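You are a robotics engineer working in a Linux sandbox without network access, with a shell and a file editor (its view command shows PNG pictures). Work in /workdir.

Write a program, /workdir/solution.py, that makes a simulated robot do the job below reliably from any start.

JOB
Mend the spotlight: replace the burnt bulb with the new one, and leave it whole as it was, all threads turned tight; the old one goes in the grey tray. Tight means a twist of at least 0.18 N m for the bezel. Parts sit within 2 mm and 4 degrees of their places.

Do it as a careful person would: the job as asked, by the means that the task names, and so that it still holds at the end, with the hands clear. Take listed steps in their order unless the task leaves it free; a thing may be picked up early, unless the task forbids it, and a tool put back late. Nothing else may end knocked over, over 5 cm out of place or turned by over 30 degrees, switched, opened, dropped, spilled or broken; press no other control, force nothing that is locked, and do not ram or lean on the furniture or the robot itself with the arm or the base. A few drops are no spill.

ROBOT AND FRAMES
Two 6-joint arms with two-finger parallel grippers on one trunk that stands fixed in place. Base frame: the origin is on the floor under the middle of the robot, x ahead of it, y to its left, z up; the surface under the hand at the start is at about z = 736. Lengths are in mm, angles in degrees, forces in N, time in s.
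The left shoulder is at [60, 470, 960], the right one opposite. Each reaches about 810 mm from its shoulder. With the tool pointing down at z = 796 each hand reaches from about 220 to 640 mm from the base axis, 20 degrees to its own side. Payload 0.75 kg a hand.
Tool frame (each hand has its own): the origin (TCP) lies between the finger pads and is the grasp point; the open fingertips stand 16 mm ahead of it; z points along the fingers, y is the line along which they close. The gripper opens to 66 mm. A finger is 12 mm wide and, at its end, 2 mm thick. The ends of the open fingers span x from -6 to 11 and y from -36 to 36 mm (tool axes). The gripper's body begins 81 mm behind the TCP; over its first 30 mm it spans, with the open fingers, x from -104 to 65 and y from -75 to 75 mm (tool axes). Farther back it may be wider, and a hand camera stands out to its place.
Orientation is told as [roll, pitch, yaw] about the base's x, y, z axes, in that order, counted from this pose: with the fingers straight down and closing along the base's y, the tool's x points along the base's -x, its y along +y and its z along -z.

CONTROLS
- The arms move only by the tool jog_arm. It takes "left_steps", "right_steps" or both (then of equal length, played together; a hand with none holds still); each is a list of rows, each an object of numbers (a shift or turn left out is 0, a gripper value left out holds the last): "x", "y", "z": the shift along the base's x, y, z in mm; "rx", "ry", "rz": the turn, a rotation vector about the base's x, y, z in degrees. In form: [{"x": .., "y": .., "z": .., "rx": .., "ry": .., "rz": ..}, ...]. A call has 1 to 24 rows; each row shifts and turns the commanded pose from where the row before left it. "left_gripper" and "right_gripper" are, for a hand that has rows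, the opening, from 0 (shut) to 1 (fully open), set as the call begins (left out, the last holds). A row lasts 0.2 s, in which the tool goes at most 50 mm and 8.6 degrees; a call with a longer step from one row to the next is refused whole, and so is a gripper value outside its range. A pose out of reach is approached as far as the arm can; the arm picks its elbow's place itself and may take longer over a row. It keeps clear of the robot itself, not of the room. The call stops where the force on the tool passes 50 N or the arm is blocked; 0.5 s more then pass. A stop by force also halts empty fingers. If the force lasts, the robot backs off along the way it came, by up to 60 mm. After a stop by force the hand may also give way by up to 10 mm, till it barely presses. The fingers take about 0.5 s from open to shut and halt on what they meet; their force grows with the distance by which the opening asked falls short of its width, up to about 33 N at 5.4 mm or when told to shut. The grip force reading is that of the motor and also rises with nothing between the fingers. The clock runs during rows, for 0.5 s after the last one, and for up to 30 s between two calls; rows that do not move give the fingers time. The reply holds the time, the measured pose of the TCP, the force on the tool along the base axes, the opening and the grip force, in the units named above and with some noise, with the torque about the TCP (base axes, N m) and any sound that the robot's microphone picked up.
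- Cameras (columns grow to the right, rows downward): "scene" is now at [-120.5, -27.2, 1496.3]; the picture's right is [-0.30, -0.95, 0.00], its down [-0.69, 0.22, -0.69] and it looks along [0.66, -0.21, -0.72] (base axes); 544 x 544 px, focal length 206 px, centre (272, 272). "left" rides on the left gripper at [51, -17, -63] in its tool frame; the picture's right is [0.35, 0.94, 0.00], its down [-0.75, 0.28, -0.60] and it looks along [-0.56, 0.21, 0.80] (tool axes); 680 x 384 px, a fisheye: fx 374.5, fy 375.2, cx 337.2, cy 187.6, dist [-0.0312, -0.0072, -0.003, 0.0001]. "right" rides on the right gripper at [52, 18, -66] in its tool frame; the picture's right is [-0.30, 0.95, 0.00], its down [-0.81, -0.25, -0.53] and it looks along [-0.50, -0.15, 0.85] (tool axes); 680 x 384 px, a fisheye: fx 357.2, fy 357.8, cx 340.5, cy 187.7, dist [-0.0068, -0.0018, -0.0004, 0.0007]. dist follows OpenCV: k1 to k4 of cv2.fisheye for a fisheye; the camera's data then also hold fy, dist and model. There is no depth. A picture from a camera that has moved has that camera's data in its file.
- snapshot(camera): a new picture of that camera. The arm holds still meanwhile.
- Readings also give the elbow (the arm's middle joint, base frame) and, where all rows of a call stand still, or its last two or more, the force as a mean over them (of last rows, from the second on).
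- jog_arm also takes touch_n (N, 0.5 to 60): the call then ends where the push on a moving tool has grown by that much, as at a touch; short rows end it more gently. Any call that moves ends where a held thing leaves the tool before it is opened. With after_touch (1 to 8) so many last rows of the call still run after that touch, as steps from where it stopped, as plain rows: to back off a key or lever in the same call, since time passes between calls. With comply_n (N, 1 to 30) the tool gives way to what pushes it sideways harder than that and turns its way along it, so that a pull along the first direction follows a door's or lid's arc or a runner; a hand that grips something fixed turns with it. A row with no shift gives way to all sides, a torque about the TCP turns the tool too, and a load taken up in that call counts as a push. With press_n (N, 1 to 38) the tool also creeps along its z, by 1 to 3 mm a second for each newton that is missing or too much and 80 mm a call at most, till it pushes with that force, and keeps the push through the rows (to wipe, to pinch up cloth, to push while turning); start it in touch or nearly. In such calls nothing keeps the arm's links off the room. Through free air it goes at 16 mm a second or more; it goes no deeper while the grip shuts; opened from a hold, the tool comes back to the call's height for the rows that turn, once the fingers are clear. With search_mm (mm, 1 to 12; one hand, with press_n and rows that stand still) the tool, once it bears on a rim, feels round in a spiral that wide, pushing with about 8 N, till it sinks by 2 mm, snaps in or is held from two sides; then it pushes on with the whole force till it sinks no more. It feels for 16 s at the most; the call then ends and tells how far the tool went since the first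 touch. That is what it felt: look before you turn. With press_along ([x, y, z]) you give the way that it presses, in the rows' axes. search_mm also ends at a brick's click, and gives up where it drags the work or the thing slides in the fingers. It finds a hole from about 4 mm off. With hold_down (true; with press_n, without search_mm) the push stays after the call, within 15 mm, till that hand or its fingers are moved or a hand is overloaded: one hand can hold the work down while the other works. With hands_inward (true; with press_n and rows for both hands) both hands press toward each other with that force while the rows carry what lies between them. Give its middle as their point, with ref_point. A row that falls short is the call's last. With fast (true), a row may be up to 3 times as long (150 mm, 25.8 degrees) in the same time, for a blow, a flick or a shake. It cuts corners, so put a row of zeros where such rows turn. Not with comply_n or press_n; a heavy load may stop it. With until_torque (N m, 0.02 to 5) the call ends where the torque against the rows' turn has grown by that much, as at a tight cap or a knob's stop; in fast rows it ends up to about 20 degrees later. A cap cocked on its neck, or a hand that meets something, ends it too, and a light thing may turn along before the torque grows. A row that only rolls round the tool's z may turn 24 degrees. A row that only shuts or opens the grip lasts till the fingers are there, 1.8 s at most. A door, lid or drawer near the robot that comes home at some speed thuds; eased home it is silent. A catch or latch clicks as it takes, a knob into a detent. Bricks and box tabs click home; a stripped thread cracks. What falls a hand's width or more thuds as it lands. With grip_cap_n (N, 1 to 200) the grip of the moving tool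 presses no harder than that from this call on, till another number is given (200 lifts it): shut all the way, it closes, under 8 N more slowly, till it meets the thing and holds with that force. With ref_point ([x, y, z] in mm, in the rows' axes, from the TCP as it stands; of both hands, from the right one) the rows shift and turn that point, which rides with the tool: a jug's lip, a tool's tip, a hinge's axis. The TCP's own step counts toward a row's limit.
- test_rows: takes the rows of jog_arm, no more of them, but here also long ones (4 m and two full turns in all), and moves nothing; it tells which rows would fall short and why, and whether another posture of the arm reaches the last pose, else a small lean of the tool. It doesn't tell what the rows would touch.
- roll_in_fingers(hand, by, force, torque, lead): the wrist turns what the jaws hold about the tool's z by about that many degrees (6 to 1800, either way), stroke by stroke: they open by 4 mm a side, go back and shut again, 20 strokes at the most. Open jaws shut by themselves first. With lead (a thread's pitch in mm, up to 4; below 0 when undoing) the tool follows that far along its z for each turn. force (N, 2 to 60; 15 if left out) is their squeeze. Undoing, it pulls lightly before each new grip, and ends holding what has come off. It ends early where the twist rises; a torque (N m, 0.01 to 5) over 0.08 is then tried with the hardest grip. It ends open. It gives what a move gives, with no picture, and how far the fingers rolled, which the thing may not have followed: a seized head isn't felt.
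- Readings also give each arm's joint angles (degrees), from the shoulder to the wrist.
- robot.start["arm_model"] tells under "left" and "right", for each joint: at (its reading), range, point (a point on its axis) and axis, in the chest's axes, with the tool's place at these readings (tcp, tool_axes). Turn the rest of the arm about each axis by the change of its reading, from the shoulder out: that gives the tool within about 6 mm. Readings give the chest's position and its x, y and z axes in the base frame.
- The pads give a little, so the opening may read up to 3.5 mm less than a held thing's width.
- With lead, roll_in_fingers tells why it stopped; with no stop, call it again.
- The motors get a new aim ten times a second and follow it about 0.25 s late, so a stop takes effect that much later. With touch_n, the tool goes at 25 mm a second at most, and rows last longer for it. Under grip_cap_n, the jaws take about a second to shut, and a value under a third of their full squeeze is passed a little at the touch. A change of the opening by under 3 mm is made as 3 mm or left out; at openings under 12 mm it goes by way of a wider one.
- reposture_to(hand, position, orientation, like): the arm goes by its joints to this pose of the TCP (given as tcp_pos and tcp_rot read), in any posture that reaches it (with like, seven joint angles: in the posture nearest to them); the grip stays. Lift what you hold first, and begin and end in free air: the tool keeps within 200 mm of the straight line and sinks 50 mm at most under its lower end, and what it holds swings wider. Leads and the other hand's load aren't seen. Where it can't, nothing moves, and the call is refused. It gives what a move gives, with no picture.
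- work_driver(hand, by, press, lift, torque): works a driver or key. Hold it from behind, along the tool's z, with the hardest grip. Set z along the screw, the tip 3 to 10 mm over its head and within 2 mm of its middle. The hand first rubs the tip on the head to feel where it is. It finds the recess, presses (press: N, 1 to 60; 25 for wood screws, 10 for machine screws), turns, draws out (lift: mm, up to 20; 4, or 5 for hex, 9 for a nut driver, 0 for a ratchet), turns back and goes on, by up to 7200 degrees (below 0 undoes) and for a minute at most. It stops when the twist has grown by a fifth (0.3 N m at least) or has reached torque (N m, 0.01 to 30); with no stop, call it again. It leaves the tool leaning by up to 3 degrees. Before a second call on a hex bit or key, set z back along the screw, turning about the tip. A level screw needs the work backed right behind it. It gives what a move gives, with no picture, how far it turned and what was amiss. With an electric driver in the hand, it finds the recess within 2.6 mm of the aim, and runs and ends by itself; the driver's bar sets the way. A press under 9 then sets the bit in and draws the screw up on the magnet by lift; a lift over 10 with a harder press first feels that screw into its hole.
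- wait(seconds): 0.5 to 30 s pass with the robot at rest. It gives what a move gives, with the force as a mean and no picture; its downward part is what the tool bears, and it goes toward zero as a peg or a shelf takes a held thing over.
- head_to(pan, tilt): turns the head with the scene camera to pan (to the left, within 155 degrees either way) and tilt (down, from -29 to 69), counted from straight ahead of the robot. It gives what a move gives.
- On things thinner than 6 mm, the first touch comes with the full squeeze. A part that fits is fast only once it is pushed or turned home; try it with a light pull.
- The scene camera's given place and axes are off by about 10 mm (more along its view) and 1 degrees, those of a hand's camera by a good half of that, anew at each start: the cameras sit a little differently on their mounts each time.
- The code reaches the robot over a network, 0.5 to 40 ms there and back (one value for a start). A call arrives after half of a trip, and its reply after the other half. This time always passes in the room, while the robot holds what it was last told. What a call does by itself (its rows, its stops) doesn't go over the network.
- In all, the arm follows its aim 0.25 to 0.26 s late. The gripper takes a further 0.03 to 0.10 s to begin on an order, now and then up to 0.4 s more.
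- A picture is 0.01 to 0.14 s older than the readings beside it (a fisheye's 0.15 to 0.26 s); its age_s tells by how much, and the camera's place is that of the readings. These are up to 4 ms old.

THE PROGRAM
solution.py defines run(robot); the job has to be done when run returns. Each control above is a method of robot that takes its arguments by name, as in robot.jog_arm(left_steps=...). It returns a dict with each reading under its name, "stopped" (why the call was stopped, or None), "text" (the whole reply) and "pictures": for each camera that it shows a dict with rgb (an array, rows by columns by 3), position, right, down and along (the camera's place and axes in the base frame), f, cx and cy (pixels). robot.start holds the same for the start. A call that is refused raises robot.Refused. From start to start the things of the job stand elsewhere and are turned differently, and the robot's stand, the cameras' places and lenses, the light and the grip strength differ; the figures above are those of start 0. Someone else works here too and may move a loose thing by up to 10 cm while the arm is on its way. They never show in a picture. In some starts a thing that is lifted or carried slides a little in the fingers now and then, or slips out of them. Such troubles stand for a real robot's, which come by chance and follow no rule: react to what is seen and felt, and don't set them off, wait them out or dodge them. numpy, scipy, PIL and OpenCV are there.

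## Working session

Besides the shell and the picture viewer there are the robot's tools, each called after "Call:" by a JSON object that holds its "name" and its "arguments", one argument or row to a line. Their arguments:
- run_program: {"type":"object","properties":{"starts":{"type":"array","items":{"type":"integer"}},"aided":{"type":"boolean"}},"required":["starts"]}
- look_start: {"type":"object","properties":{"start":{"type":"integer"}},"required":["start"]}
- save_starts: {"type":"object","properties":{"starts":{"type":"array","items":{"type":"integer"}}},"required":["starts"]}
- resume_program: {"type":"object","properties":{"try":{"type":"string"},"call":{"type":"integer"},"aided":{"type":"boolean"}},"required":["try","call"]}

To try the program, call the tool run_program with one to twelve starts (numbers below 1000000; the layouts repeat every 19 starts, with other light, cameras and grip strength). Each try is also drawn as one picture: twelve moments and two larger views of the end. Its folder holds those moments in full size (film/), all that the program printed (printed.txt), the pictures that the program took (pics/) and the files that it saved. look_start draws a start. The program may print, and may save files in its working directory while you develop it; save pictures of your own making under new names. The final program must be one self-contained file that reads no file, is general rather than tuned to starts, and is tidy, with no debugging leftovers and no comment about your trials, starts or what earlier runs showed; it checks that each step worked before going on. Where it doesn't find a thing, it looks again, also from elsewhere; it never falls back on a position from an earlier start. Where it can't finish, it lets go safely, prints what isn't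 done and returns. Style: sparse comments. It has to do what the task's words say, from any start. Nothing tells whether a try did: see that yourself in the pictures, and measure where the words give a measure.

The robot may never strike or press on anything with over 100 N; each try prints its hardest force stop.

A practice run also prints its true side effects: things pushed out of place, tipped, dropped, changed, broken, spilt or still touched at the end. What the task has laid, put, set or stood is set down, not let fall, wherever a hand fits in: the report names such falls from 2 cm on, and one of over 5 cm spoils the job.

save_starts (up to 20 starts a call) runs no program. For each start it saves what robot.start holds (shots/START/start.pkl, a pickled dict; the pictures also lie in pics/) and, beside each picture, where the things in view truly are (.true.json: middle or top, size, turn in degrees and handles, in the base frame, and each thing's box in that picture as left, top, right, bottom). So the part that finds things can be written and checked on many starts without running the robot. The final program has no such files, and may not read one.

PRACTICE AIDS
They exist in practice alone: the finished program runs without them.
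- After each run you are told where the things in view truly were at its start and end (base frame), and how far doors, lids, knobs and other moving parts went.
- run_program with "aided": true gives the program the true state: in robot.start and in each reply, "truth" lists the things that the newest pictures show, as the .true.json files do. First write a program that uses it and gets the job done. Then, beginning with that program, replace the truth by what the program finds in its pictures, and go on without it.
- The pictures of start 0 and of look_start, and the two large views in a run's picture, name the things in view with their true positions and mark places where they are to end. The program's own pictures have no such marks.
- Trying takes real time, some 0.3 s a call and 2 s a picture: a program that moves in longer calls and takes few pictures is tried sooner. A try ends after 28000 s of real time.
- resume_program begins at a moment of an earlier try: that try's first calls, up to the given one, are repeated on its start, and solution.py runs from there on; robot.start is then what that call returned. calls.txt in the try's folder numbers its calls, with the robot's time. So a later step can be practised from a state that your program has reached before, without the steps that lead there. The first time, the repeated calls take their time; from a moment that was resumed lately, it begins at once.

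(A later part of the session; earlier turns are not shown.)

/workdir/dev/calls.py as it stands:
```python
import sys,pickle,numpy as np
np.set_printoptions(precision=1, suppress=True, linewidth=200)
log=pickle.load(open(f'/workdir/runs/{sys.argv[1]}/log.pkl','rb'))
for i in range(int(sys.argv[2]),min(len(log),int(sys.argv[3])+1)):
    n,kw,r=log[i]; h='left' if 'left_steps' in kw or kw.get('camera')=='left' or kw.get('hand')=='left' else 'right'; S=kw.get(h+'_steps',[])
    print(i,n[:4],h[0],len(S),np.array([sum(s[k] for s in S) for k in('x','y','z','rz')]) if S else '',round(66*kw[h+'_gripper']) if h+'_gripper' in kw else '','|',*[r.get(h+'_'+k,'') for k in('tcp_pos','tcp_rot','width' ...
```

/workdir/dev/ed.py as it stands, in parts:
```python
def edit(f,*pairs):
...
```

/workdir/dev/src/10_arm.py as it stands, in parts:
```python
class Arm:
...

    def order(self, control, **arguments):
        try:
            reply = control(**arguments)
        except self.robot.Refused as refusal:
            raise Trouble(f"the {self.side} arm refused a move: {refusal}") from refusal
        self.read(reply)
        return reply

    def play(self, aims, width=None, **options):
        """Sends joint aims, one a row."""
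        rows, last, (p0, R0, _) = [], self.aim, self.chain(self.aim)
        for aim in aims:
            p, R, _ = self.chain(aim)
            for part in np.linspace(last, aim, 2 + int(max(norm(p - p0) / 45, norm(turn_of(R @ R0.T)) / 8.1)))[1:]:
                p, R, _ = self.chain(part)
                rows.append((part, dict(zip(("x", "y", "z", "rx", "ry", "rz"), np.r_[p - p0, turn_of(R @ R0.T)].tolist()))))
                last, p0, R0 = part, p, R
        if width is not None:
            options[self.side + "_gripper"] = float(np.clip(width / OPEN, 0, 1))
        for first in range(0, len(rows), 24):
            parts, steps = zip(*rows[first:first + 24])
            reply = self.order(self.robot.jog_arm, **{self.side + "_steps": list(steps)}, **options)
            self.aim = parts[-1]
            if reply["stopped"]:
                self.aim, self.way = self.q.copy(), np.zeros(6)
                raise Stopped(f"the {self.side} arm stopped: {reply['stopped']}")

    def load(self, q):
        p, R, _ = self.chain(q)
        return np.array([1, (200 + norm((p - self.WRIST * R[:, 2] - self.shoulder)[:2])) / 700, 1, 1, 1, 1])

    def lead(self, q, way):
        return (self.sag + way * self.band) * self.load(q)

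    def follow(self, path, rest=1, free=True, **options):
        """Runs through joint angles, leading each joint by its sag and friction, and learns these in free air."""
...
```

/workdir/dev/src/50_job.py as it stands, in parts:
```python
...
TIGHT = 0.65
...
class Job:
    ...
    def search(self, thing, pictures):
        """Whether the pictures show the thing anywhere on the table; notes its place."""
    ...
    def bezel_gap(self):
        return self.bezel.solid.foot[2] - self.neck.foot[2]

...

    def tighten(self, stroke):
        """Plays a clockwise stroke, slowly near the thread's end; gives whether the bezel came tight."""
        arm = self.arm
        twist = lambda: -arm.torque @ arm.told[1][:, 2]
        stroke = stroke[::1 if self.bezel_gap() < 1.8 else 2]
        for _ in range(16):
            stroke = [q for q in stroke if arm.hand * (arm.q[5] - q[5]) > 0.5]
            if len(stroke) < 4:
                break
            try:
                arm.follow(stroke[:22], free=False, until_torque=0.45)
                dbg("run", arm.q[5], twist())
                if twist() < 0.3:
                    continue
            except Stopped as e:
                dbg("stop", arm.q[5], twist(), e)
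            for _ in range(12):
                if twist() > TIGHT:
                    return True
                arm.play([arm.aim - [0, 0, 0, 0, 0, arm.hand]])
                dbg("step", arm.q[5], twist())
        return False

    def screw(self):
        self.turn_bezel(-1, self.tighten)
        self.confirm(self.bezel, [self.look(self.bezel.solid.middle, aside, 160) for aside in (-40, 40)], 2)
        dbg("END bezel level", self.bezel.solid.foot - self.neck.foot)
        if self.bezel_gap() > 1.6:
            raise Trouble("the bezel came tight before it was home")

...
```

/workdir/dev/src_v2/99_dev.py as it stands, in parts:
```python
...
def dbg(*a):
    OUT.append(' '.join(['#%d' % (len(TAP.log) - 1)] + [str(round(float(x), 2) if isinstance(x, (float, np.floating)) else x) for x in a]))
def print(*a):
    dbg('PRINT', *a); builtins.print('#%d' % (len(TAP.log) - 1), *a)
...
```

```bash
cd /workdir/dev && python3 rep.py 026 | cut -c1-260
```

```text
== 026_start10 724
   #719 PRINT The spotlight is mended.
  events: 358 burnt bulb tilt 23
  lamp lift/tilt (2.0, 1, 663) F (36, 251) wiggles [0, 0, 0] twist (1.08, 1.08) ['[-0.3  1.  -0.6]']
   sear scr:0.71 sear new:0.74 seat bez:0.7 hold bez:0.46 seat ref:0.51 hold ref:0.4 seat bur:0.53 hold bur:0.54 neck :0.48 hold new:0.55 seat new:0.69
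   final bez[0. 0. 0.] ref[ 0. -1.  0.] len[ 0. -1.  0.] new[1. 1. 0.] old [0. 3. 3.]
== 026_start11 680
   #676 PRINT The spotlight is mended.
  lamp lift/tilt (2.0, 3, 640) F (32, 457) wiggles [1, 0, 0] twist (0.76, 0.76) ['[ 0.2 -0.3 -0.2]']
   sear scr:0.67 sear new:0.77 seat bez:0.79 hold bez:0.44 seat ref:0.5 hold ref:0.37 seat bur:0.52 hold bur:0.57 neck :0.53 hold new:0.17 seat new:0.73
   final bez[ 0.  0. -1.] ref[0. 0. 0.] len[-1. -1.  0.] new[0. 0. 0.] old [3. 3. 4.]
== 026_start12 676
   #672 PRINT The spotlight is mended.
  lamp lift/tilt (3.0, 1, 617) F (38, 517) wiggles [0, 0, 0] twist (1.13, 1.13) ['[-0.7 -0.8 -0.1]']
   sear scr:0.78 sear new:0.75 seat bez:0.8 hold bez:0.44 seat ref:0.53 hold ref:0.42 seat bur:0.55 hold bur:0.61 neck :0.45 hold new:0.63 seat new:0.7
   final bez[0. 0. 0.] ref[-1. -1.  0.] len[-1. -2.  0.] new[ 1. -1.  0.] old [-2. -1.  3.]
== 026_start14 579
   #575 PRINT The spotlight is mended.
  lamp lift/tilt (1.0, 1, 120) F (34, 70) wiggles [0, 0, 0] twist (0.78, 0.78) ['[-0.4 -0.2 -0.6]']
   sear scr:0.77 sear new:0.84 seat bez:0.82 hold bez:0.78 seat ref:0.56 hold ref:0.52 seat bur:0.61 hold bur:0.55 neck :0.55 hold new:0.68 seat new:0.78
   final bez[0. 0. 0.] ref[-1.  0.  0.] len[0. 0. 0.] new[0. 0. 0.] old [ 6. -3.  5.]
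== 026_start2 603
   #414 PRINT Trying again: the bezel is not where it was
   #598 PRINT The spotlight is mended.
  events: 412 bezel moved [-48.  32.   0.] tilt 0
  lamp lift/tilt (0.0, 0, 602) F (35, 60) wiggles [0, 0, 0] twist (0.76, 0.76) ['[-0.8  0.6  0.2]']
   sear scr:0.72 sear new:0.75 seat bez:0.77 hold bez:0.68 seat ref:0.48 hold ref:0.52 seat bur:0.56 hold bur:0.54 neck :0.49 hold new:0.68 seat new:0.64 sear bez:0.76
   final bez[ 0.  0. -1.] ref[0. 0. 0.] len[1. 1. 0.] new[0. 0. 0.] old [ 0. -2.  5.]
== 026_start3 695
   #691 PRINT The spotlight is mended.
  lamp lift/tilt (3.0, 2, 595) F (36, 58) wiggles [0, 0, 0] twist (0.97, 0.97) ['[-0.6 -0.  -0.2]']
   sear scr:0.71 sear new:0.73 seat bez:0.8 hold bez:0.56 seat ref:0.53 hold ref:0.43 seat bur:0.54 hold bur:0.57 neck :0.51 hold new:0.63 seat new:0.63
   final bez[0. 0. 0.] ref[0. 0. 0.] len[1. 0. 0.] new[0. 0. 0.] old [2. 3. 5.]
== 026_start4 556
   #552 PRINT The spotlight is mended.
  lamp lift/tilt (0.0, 0, 553) F (31, 66) wiggles [0, 0, 0] twist (0.9, 0.9) ['[-0.9 -0.3  0.1]']
   sear scr:0.68 sear new:0.72 seat bez:0.82 hold bez:0.7 seat ref:0.59 hold ref:0.55 seat bur:0.62 hold bur:0.64 neck :0.57 hold new:0.65 seat new:0.75
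   final bez[ 0.  0. -1.] ref[0. 0. 0.] len[0. 0. 0.] new[0. 0. 0.] old [1. 2. 4.]
== 026_start5 689
   #355 PRINT Trying again: the new bulb is not where it was
   #685 PRINT The spotlight is mended.
  events: 353 new bulb moved [-11. -59.   0.] tilt 0
  lamp lift/tilt (0.0, 1, 665) F (34, 64) wiggles [0, 0, 0] twist (0.74, 0.74) ['[-0.9  0.1 -0.1]']
   sear scr:0.67 sear new:0.75 seat bez:0.79 hold bez:0.75 seat ref:0.54 hold ref:0.53 seat bur:0.58 hold bur:0.68 neck :0.54 hold new:0.74 seat new:0.71
   final bez[0. 0. 0.] ref[0. 0. 0.] len[-1.  0.  0.] new[0. 0. 0.] old [2. 1. 3.]
== 026_start6 657
   #652 PRINT The spotlight is mended.
  lamp lift/tilt (3.0, 1, 575) F (31, 480) wiggles [0, 0, 0] twist (0.98, 0.98) ['[ 0.8 -0.4 -0.4]']
   sear scr:0.71 sear new:0.84 seat bez:0.79 hold bez:0.76 seat ref:0.51 hold ref:0.51 seat bur:0.58 hold bur:0.6 neck :0.56 hold new:0.68 seat new:0.67
   final bez[ 0.  0. -2.] ref[ 0. -1.  0.] len[ 0. -1.  0.] new[-1.  0.  0.] old [1. 2. 4.]
== 026_start7 664
   #659 PRINT The spotlight is mended.
  events: 612 new bulb moved [ 0.  1. -6.] tilt 0; 612 reflector moved [ 0.  2. -6.] tilt 0; 612 bezel moved [ 0.  1. -6.] tilt 0; 612 lamp body moved [ 0.  1. -6.] tilt 0
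  lamp lift/tilt (6.0, 1, 611) F (41, 307) wiggles [0, 0, 0] twist (0.74, 0.74) ['[-0.2  0.9 -0.3]']
   sear scr:0.68 sear new:0.7 seat bez:0.81 hold bez:0.6 seat ref:0.49 hold ref:0.49 seat bur:0.55 hold bur:0.43 neck :0.48 hold new:0.57 seat new:0.67
   final bez[0. 0. 0.] ref[-1.  1.  0.] len[-1.  1.  0.] new[0. 0. 0.] old [0. 1. 5.]
== 026_start8 699
   #694 PRINT The spotlight is mended.
  lamp lift/tilt (2.0, 0, 503) F (41, 59) wiggles [0, 1, 0] twist (0.81, 0.81) ['[-0.9  0.8  0.3]']
   sear scr:0.73 sear new:0.77 seat bez:0.77 hold bez:0.62 seat ref:0.53 hold ref:0.38 seat bur:0.58 hold bur:0.6 neck :0.48 hold new:0.57 seat new:0.68
   final bez[ 0.  0. -2.] ref[-1.  1.  0.] len[-1.  2.  0.] new[-2.  2.  0.] old [ 0. -1.  3.]
== 026_start9 590
   #586 PRINT The spotlight is mended.
  lamp lift/tilt (0.0, 1, 559) F (36, 63) wiggles [0, 0, 0] twist (0.68, 0.68) ['[-0.2 -0.  -0.1]']
   sear scr:0.62 sear new:0.79 seat bez:0.83 hold bez:0.7 seat ref:0.58 hold ref:0.47 seat bur:0.66 hold bur:0.65 neck :0.58 hold new:0.55 seat new:0.77
   final bez[0. 0. 0.] ref[0. 0. 0.] len[0. 0. 0.] new[0. 0. 0.] old [ 0. -4.  3.]
```

View /workdir/runs/026_start5/film.png

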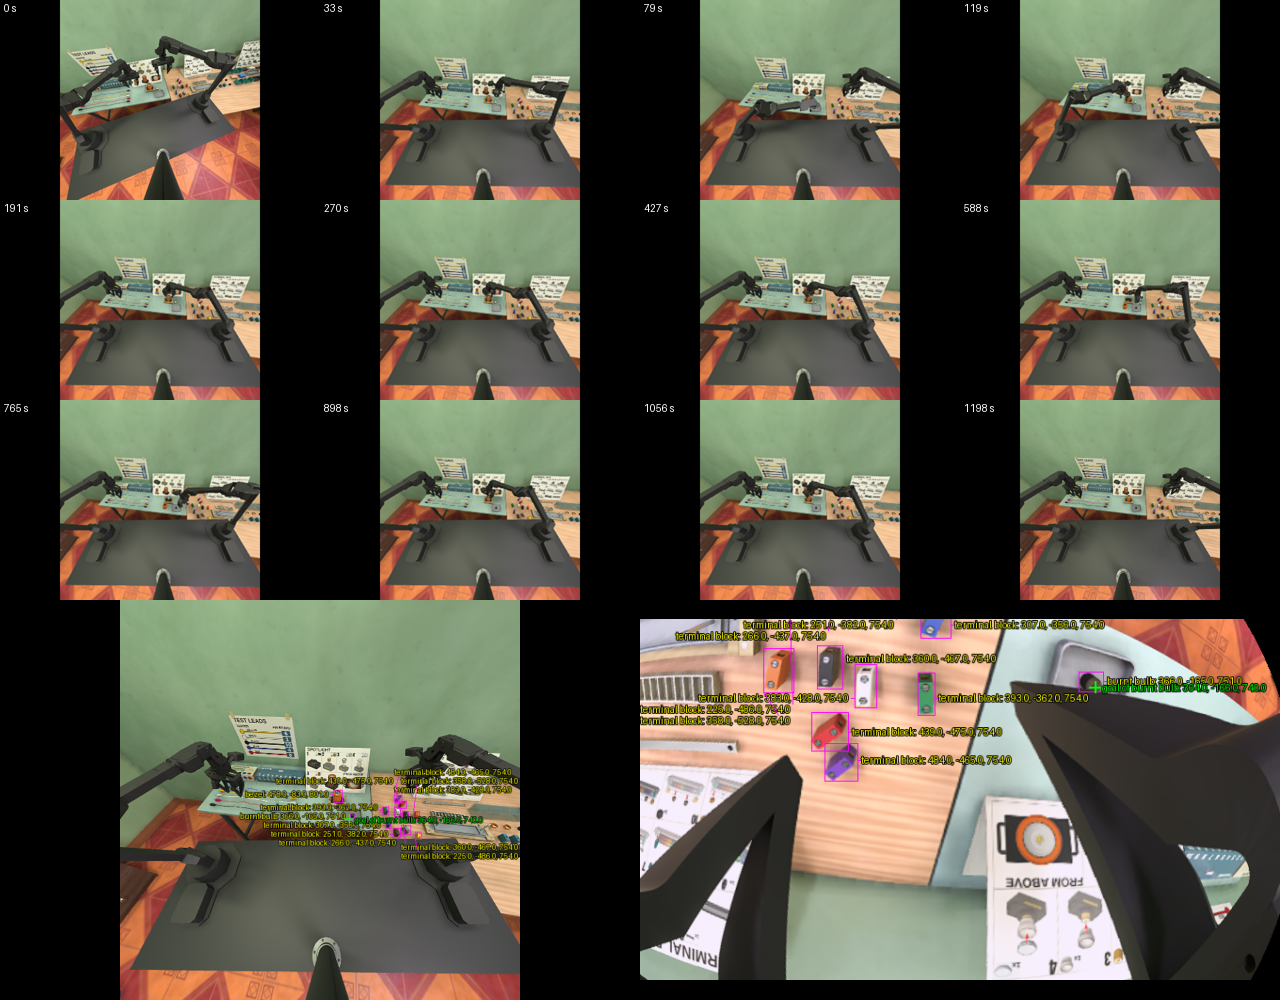

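```bash
cd /workdir/dev && python3 calls.py 026_start7 603 614 "lamp body" | cut -c1-200; cat joints.py; python3 joints.py 026_start7 603 614;  grep -n "gripped\|stroke\|^#[0-9]* run" /workdir/runs/026_start7/dbg.txt | tail -48 | cut -c1-100 | head -36
```

```text
603 jog_ l 1 [ 0. -0.  0. -1.]  | [485.5, 106.4, 843.1] [0.8, -0.7, -108.5] 55.2 [-16.6, 13.4, 0.3] 0.03  [('lamp body', [487.0, 110.0, 769.0], 1)]
604 jog_ l 1 [ 0.  0. -0. -1.]  | [485.5, 106.4, 843.1] [0.8, -0.6, -109.5] 55.2 [-8.2, 6.9, -0.2] 0.03  [('lamp body', [487.0, 110.0, 769.0], 1)]
605 jog_ l 1 [ 0.  0. -0. -1.]  | [485.2, 106.4, 843.1] [0.7, -0.6, -110.8] 55.2 [-18.1, 15.8, 0.5] 0.01  [('lamp body', [487.0, 110.0, 769.0], 1)]
606 jog_ l 1 [-0. -0.  0. -1.]  | [485.1, 106.3, 843.1] [0.7, -0.8, -111.8] 55.2 [-9.6, 8.3, -1.2] 0.06  [('lamp body', [486.0, 109.0, 769.0], 0)]
607 jog_ l 1 [ 0.  0. -0. -1.]  | [485.6, 106.5, 843.1] [0.8, -0.7, -112.4] 55.2 [-5.7, 5.5, -0.3] 0.03  [('lamp body', [487.0, 110.0, 769.0], 1)]
608 jog_ l 1 [ 0. -0.  0. -1.]  | [485.5, 106.4, 843.1] [0.8, -0.7, -113.6] 55.2 [4.0, -3.2, -0.6] 0.08  [('lamp body', [487.0, 110.0, 769.0], 1)]
609 jog_ l 1 [ 0.  0. -0. -1.]  | [484.9, 106.9, 843.1] [0.6, -0.6, -114.7] 55.2 [-21.2, 18.7, 0.5] 0.05  [('lamp body', [486.0, 110.0, 769.0], 0)]
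610 jog_ l 8 [  3.6  -2.3   5.9 -10.4]  | [485.3, 106.3, 844.9] [0.8, -0.5, -125.3] 55.2 [-10.1, 8.3, -0.1] 0.03  [('lamp body', [487.0, 109.0, 771.0], 1)]
611 jog_ l 1 [-0.4 -0.6 13.5  0.5]  | [485.9, 106.2, 848.8] [0.7, -0.8, -125.0] 55.2 [-5.3, 4.6, -6.4] -0.06  [('lamp body', [487.0, 109.0, 774.0], 1)]
612 jog_ l 3 [0. 0. 0. 0.] 66 | [485.8, 105.4, 848.7] [0.8, -1.0, -124.9] 66.0 [-5.3, 2.7, -5.6] 0.03  [('lamp body', [487.0, 110.0, 768.0], 0)]
613 repo l 0   | [486.0, 105.0, 848.7] [0.9, -1.0, -124.9] 66.0 [11.2, -9.3, 0.6] 0.01  [('lamp body', [487.0, 110.0, 768.0], 0)]
614 jog_ l 24 [ -1.6   2.3 -16.8 168. ]  | [485.6, 106.9, 840.8] [-0.8, -0.3, 42.9] 66.0 [-11.4, 10.0, 0.0] 0.02  [('lamp body', [487.0, 110.0, 768.0], 0)]
from off import *
def joint_log(run):
    log=pickle.load(open(f'/workdir/runs/{run}/log.pkl','rb')); [p.update(rgb=np.zeros((8,8,3))) for p in log[0][2]['pictures'].values()]; A={h:Arm(Stub(log[0][2]),h) for h in('left','right')}; out=[]
    for i,(n,kw,r) in enumerate(log):
        if n=='reposture_to':
            a=A[kw['hand']]; a.aim=np.array(kw['like'])[a.JOINTS]; a.read(r)
        elif n=='jog_arm':
            h='left' if 'left_steps' in kw else 'right'; a=A[h]; p,R,_=a.chain(a.aim); aims=[a.aim]
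            for s in kw[h+'_steps']:
                p=p+[s[k] for k in'xyz']; R=turn([s['r'+k] for k in'xyz'])@R; q=aims[-1].copy()
                for _ in range(6):
                    at,ax,J=a.chain(q); q+=np.linalg.solve(J,np.r_[p-at,turn_of(R@ax.T)])
                aims.append(q)
            q0=a.q.copy(); a.read(r); a.aim=aims[-1]
            out.append((i,h,np.array(aims),q0,a.q.copy(),a.load(a.q),kw.get(h+'_gripper'),r))
            if r['stopped']: a.aim=a.q.copy()
    return out
if __name__=='__main__':
    for i,h,aims,q0,q,load,g,r in joint_log(sys.argv[1]):
        if int(sys.argv[2])<=i<=int(sys.argv[3]) and (np.ptp(aims,axis=0).max()>1e-3 or g is not None):
            print(i,h[0],len(aims)-1,'' if g is None else 'G%d'%(66*g),'dq',(q-q0)[:5],'lead',((aims[-1]-q)/load)[:5],'J2 range',np.array([(aims[:,1]-q[1]).min(),(aims[:,1]-q[1]).max()])/load[1],r[h+'_tcp_pos'][2])
603 l 1  dq [-0.02 -0.03  0.07  0.09 -0.13] lead [ 0.03 -0.01 -0.   -0.05 -0.07] J2 range [-0.01 -0.01] 843.1
604 l 1  dq [ 0.01  0.   -0.01 -0.03  0.01] lead [ 0.02 -0.01  0.01 -0.01 -0.08] J2 range [-0.01 -0.01] 843.1
605 l 1  dq [ 0.01 -0.01  0.02  0.03  0.05] lead [ 0.01 -0.   -0.01 -0.04 -0.13] J2 range [-0. -0.] 843.1
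606 l 1  dq [-0.07 -0.01  0.01  0.24 -0.01] lead [ 0.08  0.   -0.02 -0.29 -0.11] J2 range [0. 0.] 843.1
607 l 1  dq [ 0.    0.01 -0.03 -0.15 -0.04] lead [ 0.08 -0.01  0.   -0.13 -0.07] J2 range [-0.01 -0.01] 843.1
608 l 1  dq [ 0.01 -0.    0.   -0.    0.  ] lead [ 0.06 -0.01  0.   -0.13 -0.08] J2 range [-0.01 -0.01] 843.1
609 l 1  dq [ 0.   -0.01  0.01 -0.01  0.22] lead [ 0.06 -0.01 -0.   -0.12 -0.29] J2 range [-0.01 -0.01] 843.1
610 l 8  dq [ 0.02 -0.01 -0.34  0.01  0.26] lead [ 0.14 -0.21 -0.37 -0.61 -0.69] J2 range [-0.7  0. ] 844.9
611 l 1  dq [-0.14 -0.01 -0.74  0.3   0.85] lead [ 0.13 -1.49  0.41 -0.28 -0.89] J2 range [-1.49 -0.2 ] 848.8
612 l 3 G66 dq [ 0.01 -0.    0.03  0.16 -0.16] lead [ 0.12 -1.49  0.38 -0.44 -0.72] J2 range [-1.49 -1.49] 848.7
614 l 24  dq [ 0.27  0.24  1.08 -1.14 -1.15] lead [ 0.06 -0.69 -0.28 -0.08 -0.06] J2 range [-1.74 -0.69] 840.8
149:#519 run -3.49 0.07
150:#520 run -47.61 0.04
165:#533 stroke [481.9 108.3 837.1]  w 55.2 Tz 0.0
167:#542 gripped [ 0.  -0.4  0.9] [-0.   0.  -0.7] w 55.2 Tz -0.01
168:#543 run 39.79 0.06
169:#544 run -4.51 0.03
170:#545 run -48.22 0.05
171:#546 run -86.01 0.06
172:#546 stroke [481.8 108.4 837.6]  w 55.2 Tz 0.05
174:#555 gripped [-0.  -0.9  0.5] [-0.6 -0.1 -0.4] w 56.0 Tz 0.01
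175:#556 run 40.02 0.08
176:#557 run -3.85 0.06
177:#558 run -48.2 -0.03
178:#559 run -86.2 0.06
179:#559 stroke [481.6 108.1 835.9]  w 56.0 Tz 0.05
181:#567 gripped [-0.6 -0.1 -1.5] [ 0.3  0.3 -0. ] w 55.2 Tz 0.01
182:#568 run 40.85 0.05
183:#569 run -3.4 0.02
184:#570 run -47.13 0.05
185:#571 run -85.0 0.09
186:#571 stroke [482.7 109.2 833.5]  w 55.2 Tz 0.09
188:#580 gripped [-0.9 -0.7  0.6] [-0.  -0.2 -0.1] w 56.0 Tz 0.0
189:#581 run 40.59 0.07
190:#582 run -3.64 0.01
191:#583 run -47.3 0.08
192:#584 run -85.75 0.03
193:#584 stroke [481.5 108.7 834.7]  w 56.0 Tz 0.03
195:#593 gripped [0.3 0.2 0.7] [-0.   0.1  0.4] w 55.6 Tz -0.02
196:#594 run 40.8 -0.01
197:#595 run -3.3 0.04
198:#596 run -47.05 0.04
213:#610 run -85.03 0.03
214:#610 stroke [481.8 108.3 835.6]  w 55.2 Tz 0.03
216:#618 gripped [-1.2 -1.1 -1.6] [-0.   0.2 -0.1] w 55.6 Tz 0.02
217:#619 run 61.4 0.04
218:#620 run 39.58 0.07
```

```bash
cd /workdir/dev && sed -n '150,153p;198,201p' /workdir/runs/026_start7/dbg.txt | cut -c1-220; python3 calls.py 026_start7 591 599 "lamp body" | cut -c1-260; python3 joints.py 026_start7 590 598; grep -h "^#[0-9]* stop " /workdir/runs/026_*/dbg.txt | cut -c1-150
```

```text
#520 run -47.61 0.04
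  [521 jog_arm] ['stopped in row 20 (left hand): the torque grew by the amount asked; the commanded pose is now the measured one']
#521 stop -83.01 -0.06 the left arm stopped: stopped in row 20 (left hand): the torque grew by the amount asked; the commanded pose is now the measured one
#522 step -83.51 0.06
#596 run -47.05 0.04
  [597 jog_arm] ['stopped in row 10 (left hand): the torque grew by the amount asked; the commanded pose is now the measured one']
#597 stop -63.04 -0.09 the left arm stopped: stopped in row 10 (left hand): the torque grew by the amount asked; the commanded pose is now the measured one
#598 step -63.34 0.04
591 jog_ l 3 [-2.7 -1.3 -2.  -0.1]  | [486.5, 107.3, 844.1] [-0.8, -0.3, 43.4] 66.0 [0.0, 0.4, 3.1] 0.01  [('lamp body', [487.0, 109.0, 768.0], 0)]
592 jog_ l 1 [ 3.  -1.1 11.5  0.2]  | [486.4, 107.3, 844.1] [-0.8, -0.3, 43.5] 66.0 [1.5, -1.6, -1.2] -0.03  [('lamp body', [487.0, 109.0, 768.0], 0)]
593 jog_ l 3 [0. 0. 0. 0.] 0 | [486.4, 107.2, 844.1] [-0.8, -0.2, 43.5] 55.6 [9.2, -8.7, 0.8] -0.02  [('lamp body', [487.0, 109.0, 768.0], 0)]
594 jog_ l 24 [ -1.5   1.2 -14.5 -43.1]  | [487.1, 106.9, 843.7] [-0.7, -0.8, 0.5] 55.6 [10.8, -9.3, 9.6] -0.01  [('lamp body', [487.0, 110.0, 769.0], 0)]
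595 jog_ l 24 [ -0.5  -0.6   0.  -44.1]  | [486.8, 105.8, 843.6] [-0.1, -1.3, -43.6] 55.2 [12.4, -10.3, 9.0] 0.03  [('lamp body', [487.0, 109.0, 769.0], 0)]
596 jog_ l 24 [ -1.1   0.9  -0.  -44. ]  | [485.8, 105.8, 843.3] [0.6, -1.0, -87.4] 55.2 [1.1, -0.5, 5.2] 0.04  [('lamp body', [487.0, 109.0, 769.0], 1)]
597 jog_ l 21 [  1.2  -1.    1.7 -38. ]  | [485.6, 106.1, 843.2] [0.8, -0.7, -103.4] 55.2 [-11.1, 8.5, -0.1] -0.09 stopped in row 10 (left hand): the torque grew by the amount asked; the commanded pose is now the measured one [('lamp body', [487.0, 110.0, 769.
598 jog_ l 1 [ 0. -0.  0. -1.]  | [485.5, 106.1, 843.2] [0.8, -0.7, -103.7] 55.2 [-10.1, 7.8, 0.8] 0.04  [('lamp body', [487.0, 110.0, 769.0], 1)]
599 jog_ l 1 [ 0.  0.  0. -1.]  | [485.2, 106.6, 843.1] [0.6, -0.7, -104.6] 55.2 [-12.4, 10.9, 0.4] 0.08  [('lamp body', [487.0, 110.0, 769.0], 0)]
591 l 3  dq [ 0.13 -0.02  0.   -0.19  0.31] lead [ 0.14 -0.45 -0.28 -0.08  0.15] J2 range [-0.63 -0.45] 844.1
592 l 1  dq [ 0.   -0.01  0.01  0.01  0.01] lead [-0.   -1.5  -0.35  0.01 -0.04] J2 range [-1.5  -0.44] 844.1
593 l 3 G0 dq [-0.02  0.01 -0.01  0.09 -0.  ] lead [ 0.02 -1.5  -0.34 -0.08 -0.04] J2 range [-1.5 -1.5] 844.1
594 l 24  dq [-0.06  0.02  0.04  0.1  -0.28] lead [ 0.08 -0.33 -0.02 -0.18 -0.36] J2 range [-1.52 -0.33] 843.7
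595 l 24  dq [ 0.04 -0.07  0.16  0.19 -0.31] lead [ 0.13 -0.27 -0.18 -0.39 -0.05] J2 range [-0.27 -0.27] 843.6
596 l 24  dq [0.03 0.   0.05 0.12 0.14] lead [ 0.1  -0.27 -0.23 -0.51  0.22] J2 range [-0.27 -0.27] 843.3
597 l 21  dq [ 0.   -0.06  0.14 -0.03 -0.04] lead [ 0.1  -0.21 -0.7  -0.48  0.26] J2 range [-0.21 -0.21] 843.2
598 l 1  dq [ 0.01 -0.01  0.01  0.    0.01] lead [-0.01  0.01 -0.01 -0.   -0.01] J2 range [0.01 0.01] 843.2
#575 stop 20.86 0.07 the left arm stopped: stopped in row 24 (left hand): the torque grew by the amount asked; the commanded pose is now the measured 
#521 stop -83.01 -0.06 the left arm stopped: stopped in row 20 (left hand): the torque grew by the amount asked; the commanded pose is now the measure
#597 stop -63.04 -0.09 the left arm stopped: stopped in row 10 (left hand): the torque grew by the amount asked; the commanded pose is now the measure
```

```bash
cd /workdir/dev && for s in 2 3 4 5 6 7 8 9 10 11 12 14; do echo "s$s $(grep -h "^#[0-9]* \(run\|stop\|step\|gripped\) " /workdir/runs/026_start$s/dbg.txt | tail -9 | awk '{printf "%s %s:%s | ", substr($2,1,3),$3,$4}')"; done; python3 - <<'E'
import pickle
log=pickle.load(open('/workdir/runs/026_start12/log.pkl','rb'))
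for i in range(648,660):
    n,kw,r=log[i]
    if 'until_torque' in kw: print(i,r['text'][:700].replace('\n',' | ')); print(kw['right_steps'][:3])
E
```

```text
s2 run -69.68:0.07 | run -86.8:0.11 | gri [-0.:-0.2 | run 62.01:-0.01 | run 39.92:0.09 | sto 20.86:0.07 | ste 20.79:0.28 | ste 20.79:0.5 | ste 20.7:0.76 | 
s3 run 23.5:0.1 | run 45.61:0.15 | run 67.49:0.15 | gri [-0.:-1.4 | run -46.41:0.04 | run -23.53:0.04 | run 0.08:0.04 | run 22.8:0.29 | run 42.38:0.97 | 
s4 run 50.59:0.07 | run 73.4:0.07 | run 88.13:0.08 | gri [0.4:0.5 | run -60.09:0.08 | run -38.02:0.04 | run -16.03:0.2 | run 4.11:0.63 | ste 4.11:0.9 | 
s5 ste 49.53:0.39 | ste 50.6:0.35 | ste 51.39:0.48 | ste 52.31:0.43 | ste 53.01:0.47 | ste 54.53:0.48 | ste 55.19:0.42 | ste 56.3:0.5 | ste 56.4:0.74 | 
s6 run -25.68:0.1 | run -51.42:0.03 | gri [:1.8 | run 36.97:0.01 | run 5.6:0.08 | run -25.74:0.04 | run -51.31:0.21 | gri [-1.4:0.3 | run 40.88:0.98 | 
s7 run -25.2:0.05 | run -47.3:-0.0 | run -69.54:0.02 | run -86.49:0.08 | gri [0.4:0.1 | run 61.48:0.03 | run 39.91:0.12 | run 19.98:0.65 | ste 19.28:0.74 | 
s8 run -17.18:-0.01 | run -42.41:0.02 | run -55.25:0.06 | gri [-0.6:0.6 | run 36.38:-0.07 | run 9.43:-0.01 | run -18.07:-0.02 | run -43.4:0.17 | run -53.19:0.81 | 
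s9 gri [0.5:0.5 | run -58.81:0.11 | run -36.98:0.09 | run -16.67:0.58 | ste -16.0:0.58 | ste -14.61:0.62 | ste -13.69:0.57 | ste -12.93:0.61 | ste -12.09:0.68 | 
s10 run 30.71:0.02 | run -0.59:-0.06 | run -31.18:0.08 | run -56.81:0.07 | run -60.21:0.09 | gri [-0.5:0.2 | run 30.8:0.05 | run 0.09:0.26 | run -27.13:1.08 | 
s11 gri [0.7:0.2 | run -35.8:-0.01 | run -11.11:0.0 | run 13.22:0.05 | run 35.49:0.38 | ste 36.26:0.42 | ste 37.07:0.56 | ste 37.86:0.6 | ste 38.43:0.76 | 
s12 gri [-0.8:-0.4 | run -34.82:-0.0 | run -8.41:-0.01 | run 19.83:-0.04 | run 44.69:-0.03 | run 57.78:-0.01 | gri [-0.2:1.2 | run -35.82:0.17 | run -13.52:1.13 | 
s14 run -86.58:0.04 | gri [:0.4 | run 61.48:0.13 | run 40.92:0.31 | ste 40.38:0.37 | ste 39.61:0.47 | ste 38.77:0.55 | ste 38.11:0.62 | ste 37.61:0.78 | 
651 t: 1110.2 | left_tcp_pos: [301.5, 379.2, 1043.5] | left_tcp_rot: [0.0, 1.4, -19.8] | left_ft_force: [7.4, -3.6, 0.3] | left_ft_torque: [-0.02, -0.24, 0.04] | left_width: 66.0 | left_grasp_force: 0.1 | left_joint angles: [20.5, -18.0, 0.0, 112.0, 0.1, 87.5, 0.7] | left_elbow: [25.9, 483.0, 1264.1] | right_tcp_pos: [472.2, -38.9, 824.7] | right_tcp_rot: [-3.0, -14.4, 78.0] | right_ft_force: [20.8, 20.1, -2.2] | right_ft_torque: [-0.49, 0.36, 0.21] | right_width: 51.5 | right_grasp_force: 33.3 | right_joint angles: [44.5, 48.7, 0.0, 59.8, 6.2, 58.0, -35.8] | right_elbow: [249.1, -284.1, 1113.0] | right joints allow a turn about the tool's z of: [210.0, -140.0] | chest position: [0.0, -0.0, 959.9] | chest axes: [[1.0, 0.0, 0.0], [0.
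[{'x': -1.5247421452717163, 'y': 0.28286430093346837, 'z': -0.928551050544911, 'rx': -0.1522280547258212, 'ry': 0.1681146587605106, 'rz': -0.020553684471629093}, {'x': -0.32933576489836014, 'y': -0.015183807658289084, 'z': -3.4595419189801078, 'rx': 0.013131190086174853, 'ry': 0.026830258030522375, 'rz': -0.9844914775926484}, {'x': 1.8632087765678307, 'y': 1.803829632726064, 'z': 13.995620337279433, 'rx': 0.9803581392346108, 'ry': -0.9667085557261894, 'rz': -0.9850840633574296}]
652 t: 1116.3 | left_tcp_pos: [301.5, 379.3, 1043.5] | left_tcp_rot: [0.0, 1.4, -19.8] | left_ft_force: [7.5, -2.1, -0.3] | left_ft_torque: [-0.06, -0.24, 0.02] | left_width: 66.0 | left_grasp_force: 0.0 | left_joint angles: [20.5, -18.0, 0.0, 112.0, 0.1, 87.5, 0.7] | left_elbow: [25.9, 483.0, 1264.1] | right_tcp_pos: [472.6, -36.3, 825.9] | right_tcp_rot: [-4.1, -15.3, 60.7] | right_ft_force: [20.9, 20.4, -2.0] | right_ft_torque: [-0.33, 0.43, 1.2] | right_width: 52.1 | right_grasp_force: 32.3 | right_joint angles: [46.5, 47.6, 0.0, 62.0, -0.3, 54.6, -13.5] | right_elbow: [240.2, -280.1, 1118.1] | right joints allow a turn about the tool's z of: [180.0, -160.0] | chest position: [0.0, -0.0, 959.9] | chest axes: [[1.0, 0.0, 0.0], [0
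[{'x': -1.4776234209564336, 'y': -3.0257349669210214, 'z': -17.902417481034263, 'rx': -1.001212040947059, 'ry': 1.1567273240130094, 'rz': -0.1934627342674342}, {'x': 0.848109303480669, 'y': 0.20349349537403327, 'z': -4.956974646265962, 'rx': -0.32814348820095024, 'ry': 0.5354086947403045, 'rz': -0.054322372273075785}, {'x': 0.582478319269967, 'y': 2.862749777095921, 'z': 22.886347269385283, 'rx': 1.3960582178678782, 'ry': -1.6884681378108917, 'rz': -0.7423926111220056}]
```

```bash
cd /workdir/dev && grep "hold .* new\|entry\|seat " /workdir/runs/026_start11/dbg.txt | head -9| cut -c1-150; grep "hold .* burnt" /workdir/runs/026_start10/dbg.txt | cut -c1-150;  python3 calls.py 026_start10 352 362 "burnt bulb" | cut -c1-200; python3 - <<'E'
import glob,re
for f in sorted(glob.glob('/workdir/runs/02[56]_*/dbg.txt')):
    L=[l for l in open(f) if ' hold ' in l]
    for a,b in zip(L[::2],L[1::2]):
        ma,mb=[float(re.search(r' m (\S+)',x)[1]) for x in (a,b)]
        if mb>ma+0.1: print(f.split('/')[-2],ma,re.sub(r'\[[^\]]*\] d','d',b.strip())[:120])
E
```

```text
#385 hold same new bulb [503.3 -95.4 812.8] d [-0.3 -0.2  0. ] tilt 0.4 m 0.17 err [ 0.8 -0.3  1.5] tt 0 
#385 hold free new bulb [501.9 -95.2 812.2] d [-1.7  0.  -0.6] tilt 0.7 m 0.67 err [-0.5 -0.1  0.9] tt 0 
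#389 hold same new bulb [505.1 -95.6 814.6] d [-0.2 -0.1  0.3] tilt 0.4 m 0.70 err [-0.6 -0.5  1.4] tt 0 
#389 hold free new bulb [505.1 -95.6 814.6] d [-0.1 -0.1  0.3] tilt 0.3 m 0.71 err [-0.5 -0.4  1.4] tt 0 
#394 entry [ 0.3 -0.1  2. ] [ 0.2 -0.4  0.2] w 21.1 Tz 0.11
#397 hold same new bulb [506.3 -93.5 792.9] d [-0.3 -0.3 -0.1] tilt 1.1 m 0.60 err [-0.5 -0.4  0.6] tt 1 
#397 hold free new bulb [503.4 -94.6 794. ] d [-3.2 -1.5  1. ] tilt 7.8 m 0.39 err [-1.7 -0.8  1.7] tt 1 
#397 seat [2.2 1.4 6. ] [ 0.5 -1.   0.2] w 21.1 Tz -0.27
#398 seat [-0.7 -0.6 -0.3] [-0.3  0.1  0.2] w 20.8 Tz 0.23
#364 hold same burnt bulb [429.5 -26.  786.6] d [ 0.3  0.3 -0.2] tilt 0.2 m 0.54 err [-0.7  0.8 -0.1] tt 0 
#364 hold free burnt bulb [430.2 -26.4 786. ] d [ 1.  -0.1 -0.9] tilt 1.1 m 0.60 err [-0.2  0.4 -0.8] tt 0 
352 jog_ l 9 [ 2.  -0.9 39.1 -0.1]  | [518.5, 91.3, 823.7] [2.9, -19.1, -28.0] 20.6 [-2.4, 1.7, -9.5] -0.05  [('burnt bulb', [515.0, 86.0, 809.0], 1)]
353 repo l 0   | [518.3, 91.3, 823.9] [2.8, -19.1, -28.0] 20.6 [3.1, -2.5, -1.5] 0.02  [('burnt bulb', [515.0, 85.0, 809.0], 1)]
354 jog_ l 12 [-100.1 -103.4  -29.   -28.9]  | [421.7, -12.9, 810.1] [1.7, -19.8, -56.3] 20.6 [4.4, -5.4, 6.0] -0.01  [('burnt bulb', [418.0, -20.0, 796.0], 0)]
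355 jog_ l 1 [0. 0. 0. 0.]  | [421.6, -12.9, 809.9] [1.7, -19.8, -56.3] 20.6 [3.6, -5.3, 4.9] 0.01  [('burnt bulb', [418.0, -20.0, 796.0], 0)]
356 snap l 0   |       [('burnt bulb', [418.0, -20.0, 796.0], 0)]
357 repo l 0   | [421.0, -12.4, 809.3] [1.6, -19.5, -56.3] 20.6 [-5.3, 5.9, -3.0] -0.01  [('burnt bulb', [417.0, -19.0, 795.0], 0)]
358 jog_ l 12 [-27.1  40.8  31.1   0.9]  | [395.2, 25.0, 853.8] [1.1, 3.2, -55.3] 20.6 [-19.2, 26.8, -1.4] 0.02  [('burnt bulb', [387.0, 22.0, 837.0], 23)]
359 jog_ l 1 [0. 0. 0. 0.]  | [395.2, 25.0, 853.8] [1.1, 3.2, -55.3] 20.6 [-18.9, 25.2, -2.4] -0.04  [('burnt bulb', [387.0, 22.0, 837.0], 23)]
360 snap l 0   |       [('burnt bulb', [387.0, 22.0, 837.0], 23)]
361 repo l 0   | [394.9, 25.5, 855.1] [1.1, 3.4, -55.3] 20.6 [-13.1, 16.6, -4.7] -0.02  [('burnt bulb', [387.0, 23.0, 838.0], 23)]
362 jog_ l 12 [ 26.8 -36.4 -58.1  -0.8]  | [424.8, -15.7, 811.0] [1.7, -19.6, -56.1] 20.6 [3.2, -4.2, 5.7] -0.01  [('burnt bulb', [421.0, -23.0, 797.0], 0)]
025_start0 0.65 #219 hold free bezel d [-0.3 -0.8  0.1] tilt 1.0 m 0.78 err [-0.8 -0.2 -0.6] tt 1
025_start0 0.66 #556 hold free bezel d [ 0.   0.3 -0.2] tilt 0.7 m 0.80 err [ 0.7  0.3 -0.9] tt 1
025_start13 0.45 #272 hold free bezel d [ 0.7  1.4 -0.2] tilt 3.1 m 0.83 err [0.9 1.7 0.3] tt 3
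026_start10 0.67 #276 hold free bezel d [ 0.5 -0.3 -0.3] tilt 0.4 m 0.78 err [ 1.  -0.1 -0.3] tt 0
026_start10 0.4 #463 hold free reflector d [ 1.3 -0.8 -2.5] tilt 1.2 m 0.52 err [ 0.9 -0.6  2.2] tt 1
026_start10 0.46 #517 hold free bezel d [ 0.9 -0.6 -0.9] tilt 0.4 m 0.73 err [ 0.7  0.1 -0.5] tt 0
026_start11 0.17 #385 hold free new bulb d [-1.7  0.  -0.6] tilt 0.7 m 0.67 err [-0.5 -0.1  0.9] tt 0
026_start11 0.44 #494 hold free bezel d [0.5 0.  1.4] tilt 0.2 m 0.80 err [-0.7 -0.2  0.5] tt 0
026_start12 0.44 #497 hold free bezel d [ 0.9 -0.6  1. ] tilt 0.8 m 0.81 err [-0.3 -0.8  1. ] tt 1
026_start3 0.63 #394 hold free new bulb d [ 0.2 -0.7 -0.3] tilt 1.0 m 0.74 err [-0.6  1.1 -0.4] tt 1
026_start3 0.56 #513 hold free bezel d [ 1.  -0.  -0.8] tilt 0.4 m 0.77 err [ 0.9  0.4 -0.5] tt 0
026_start4 0.7 #424 hold free bezel d [-0.6  0.2  0.3] tilt 0.6 m 0.81 err [-0.8 -0.7  1.6] tt 0
026_start7 0.43 #304 hold free burnt bulb d [ 1.3 -0.3 -1. ] tilt 1.8 m 0.59 err [0.3 0.3 0.4] tt 1
026_start7 0.57 #355 hold free new bulb d [-2.1  0.4  1.8] tilt 0.5 m 0.70 err [-0.1  0.1  1. ] tt 0
026_start7 0.6 #478 hold free bezel d [-0.8 -0.2 -0.1] tilt 1.4 m 0.77 err [ 1.4 -0.2  0.7] tt 1
026_start8 0.57 #370 hold free new bulb d [-0.3  0.8  1.2] tilt 0.6 m 0.67 err [-0.2  0.4  1.2] tt 0
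026_start8 0.38 #436 hold free reflector d [-0.6  0.7 -0.5] tilt 1.5 m 0.50 err [-0.   0.8  3.9] tt 3
026_start8 0.62 #502 hold free bezel d [-0.2  0.2 -0.8] tilt 0.3 m 0.78 err [0.6 0.  0. ] tt 0
026_start9 0.7 #202 hold free bezel d [-0.6  0.4  0.1] tilt 0.8 m 0.82 err [-1.3 -0.1 -0.8] tt 1
026_start9 0.47 #395 hold free reflector d [ 1.8  0.1 -1.5] tilt 0.7 m 0.59 err [-0.2 -0.5  2.6] tt 0
```

```bash
cd /workdir/dev && python3 - <<'E'
from ed import edit
edit('10_arm.py','self.aim, self.way = self.q.copy(), np.zeros(6)\n                raise','self.aim, self.way = self.q + self.lead(self.q, 0), np.zeros(6)\n                raise',
'''    def order(self''','''    def twist(self):
        return -self.torque @ self.told[1][:, 2]

    def order(self''')
edit('50_job.py',
('    def tighten(self, stroke):','    def screw(self):'),
'''    def tighten(self, stroke):
        """Plays a clockwise stroke, in short runs near the thread's end; gives whether the bezel came tight."""
        arm, pace, twist = self.arm, 8 if self.bezel_gap() < 1.8 else 40, 0.0
        while stroke and twist < TIGHT:
            run = stroke[:1 if twist > 0.3 else pace]
            arm.follow(run[::-2][::-1], free=False)
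            stroke, twist = stroke[len(run):], arm.twist()
            dbg("run", arm.q[5], twist)
        return twist >= TIGHT

''')
E
./mk.sh
```

```text
(no output)
```

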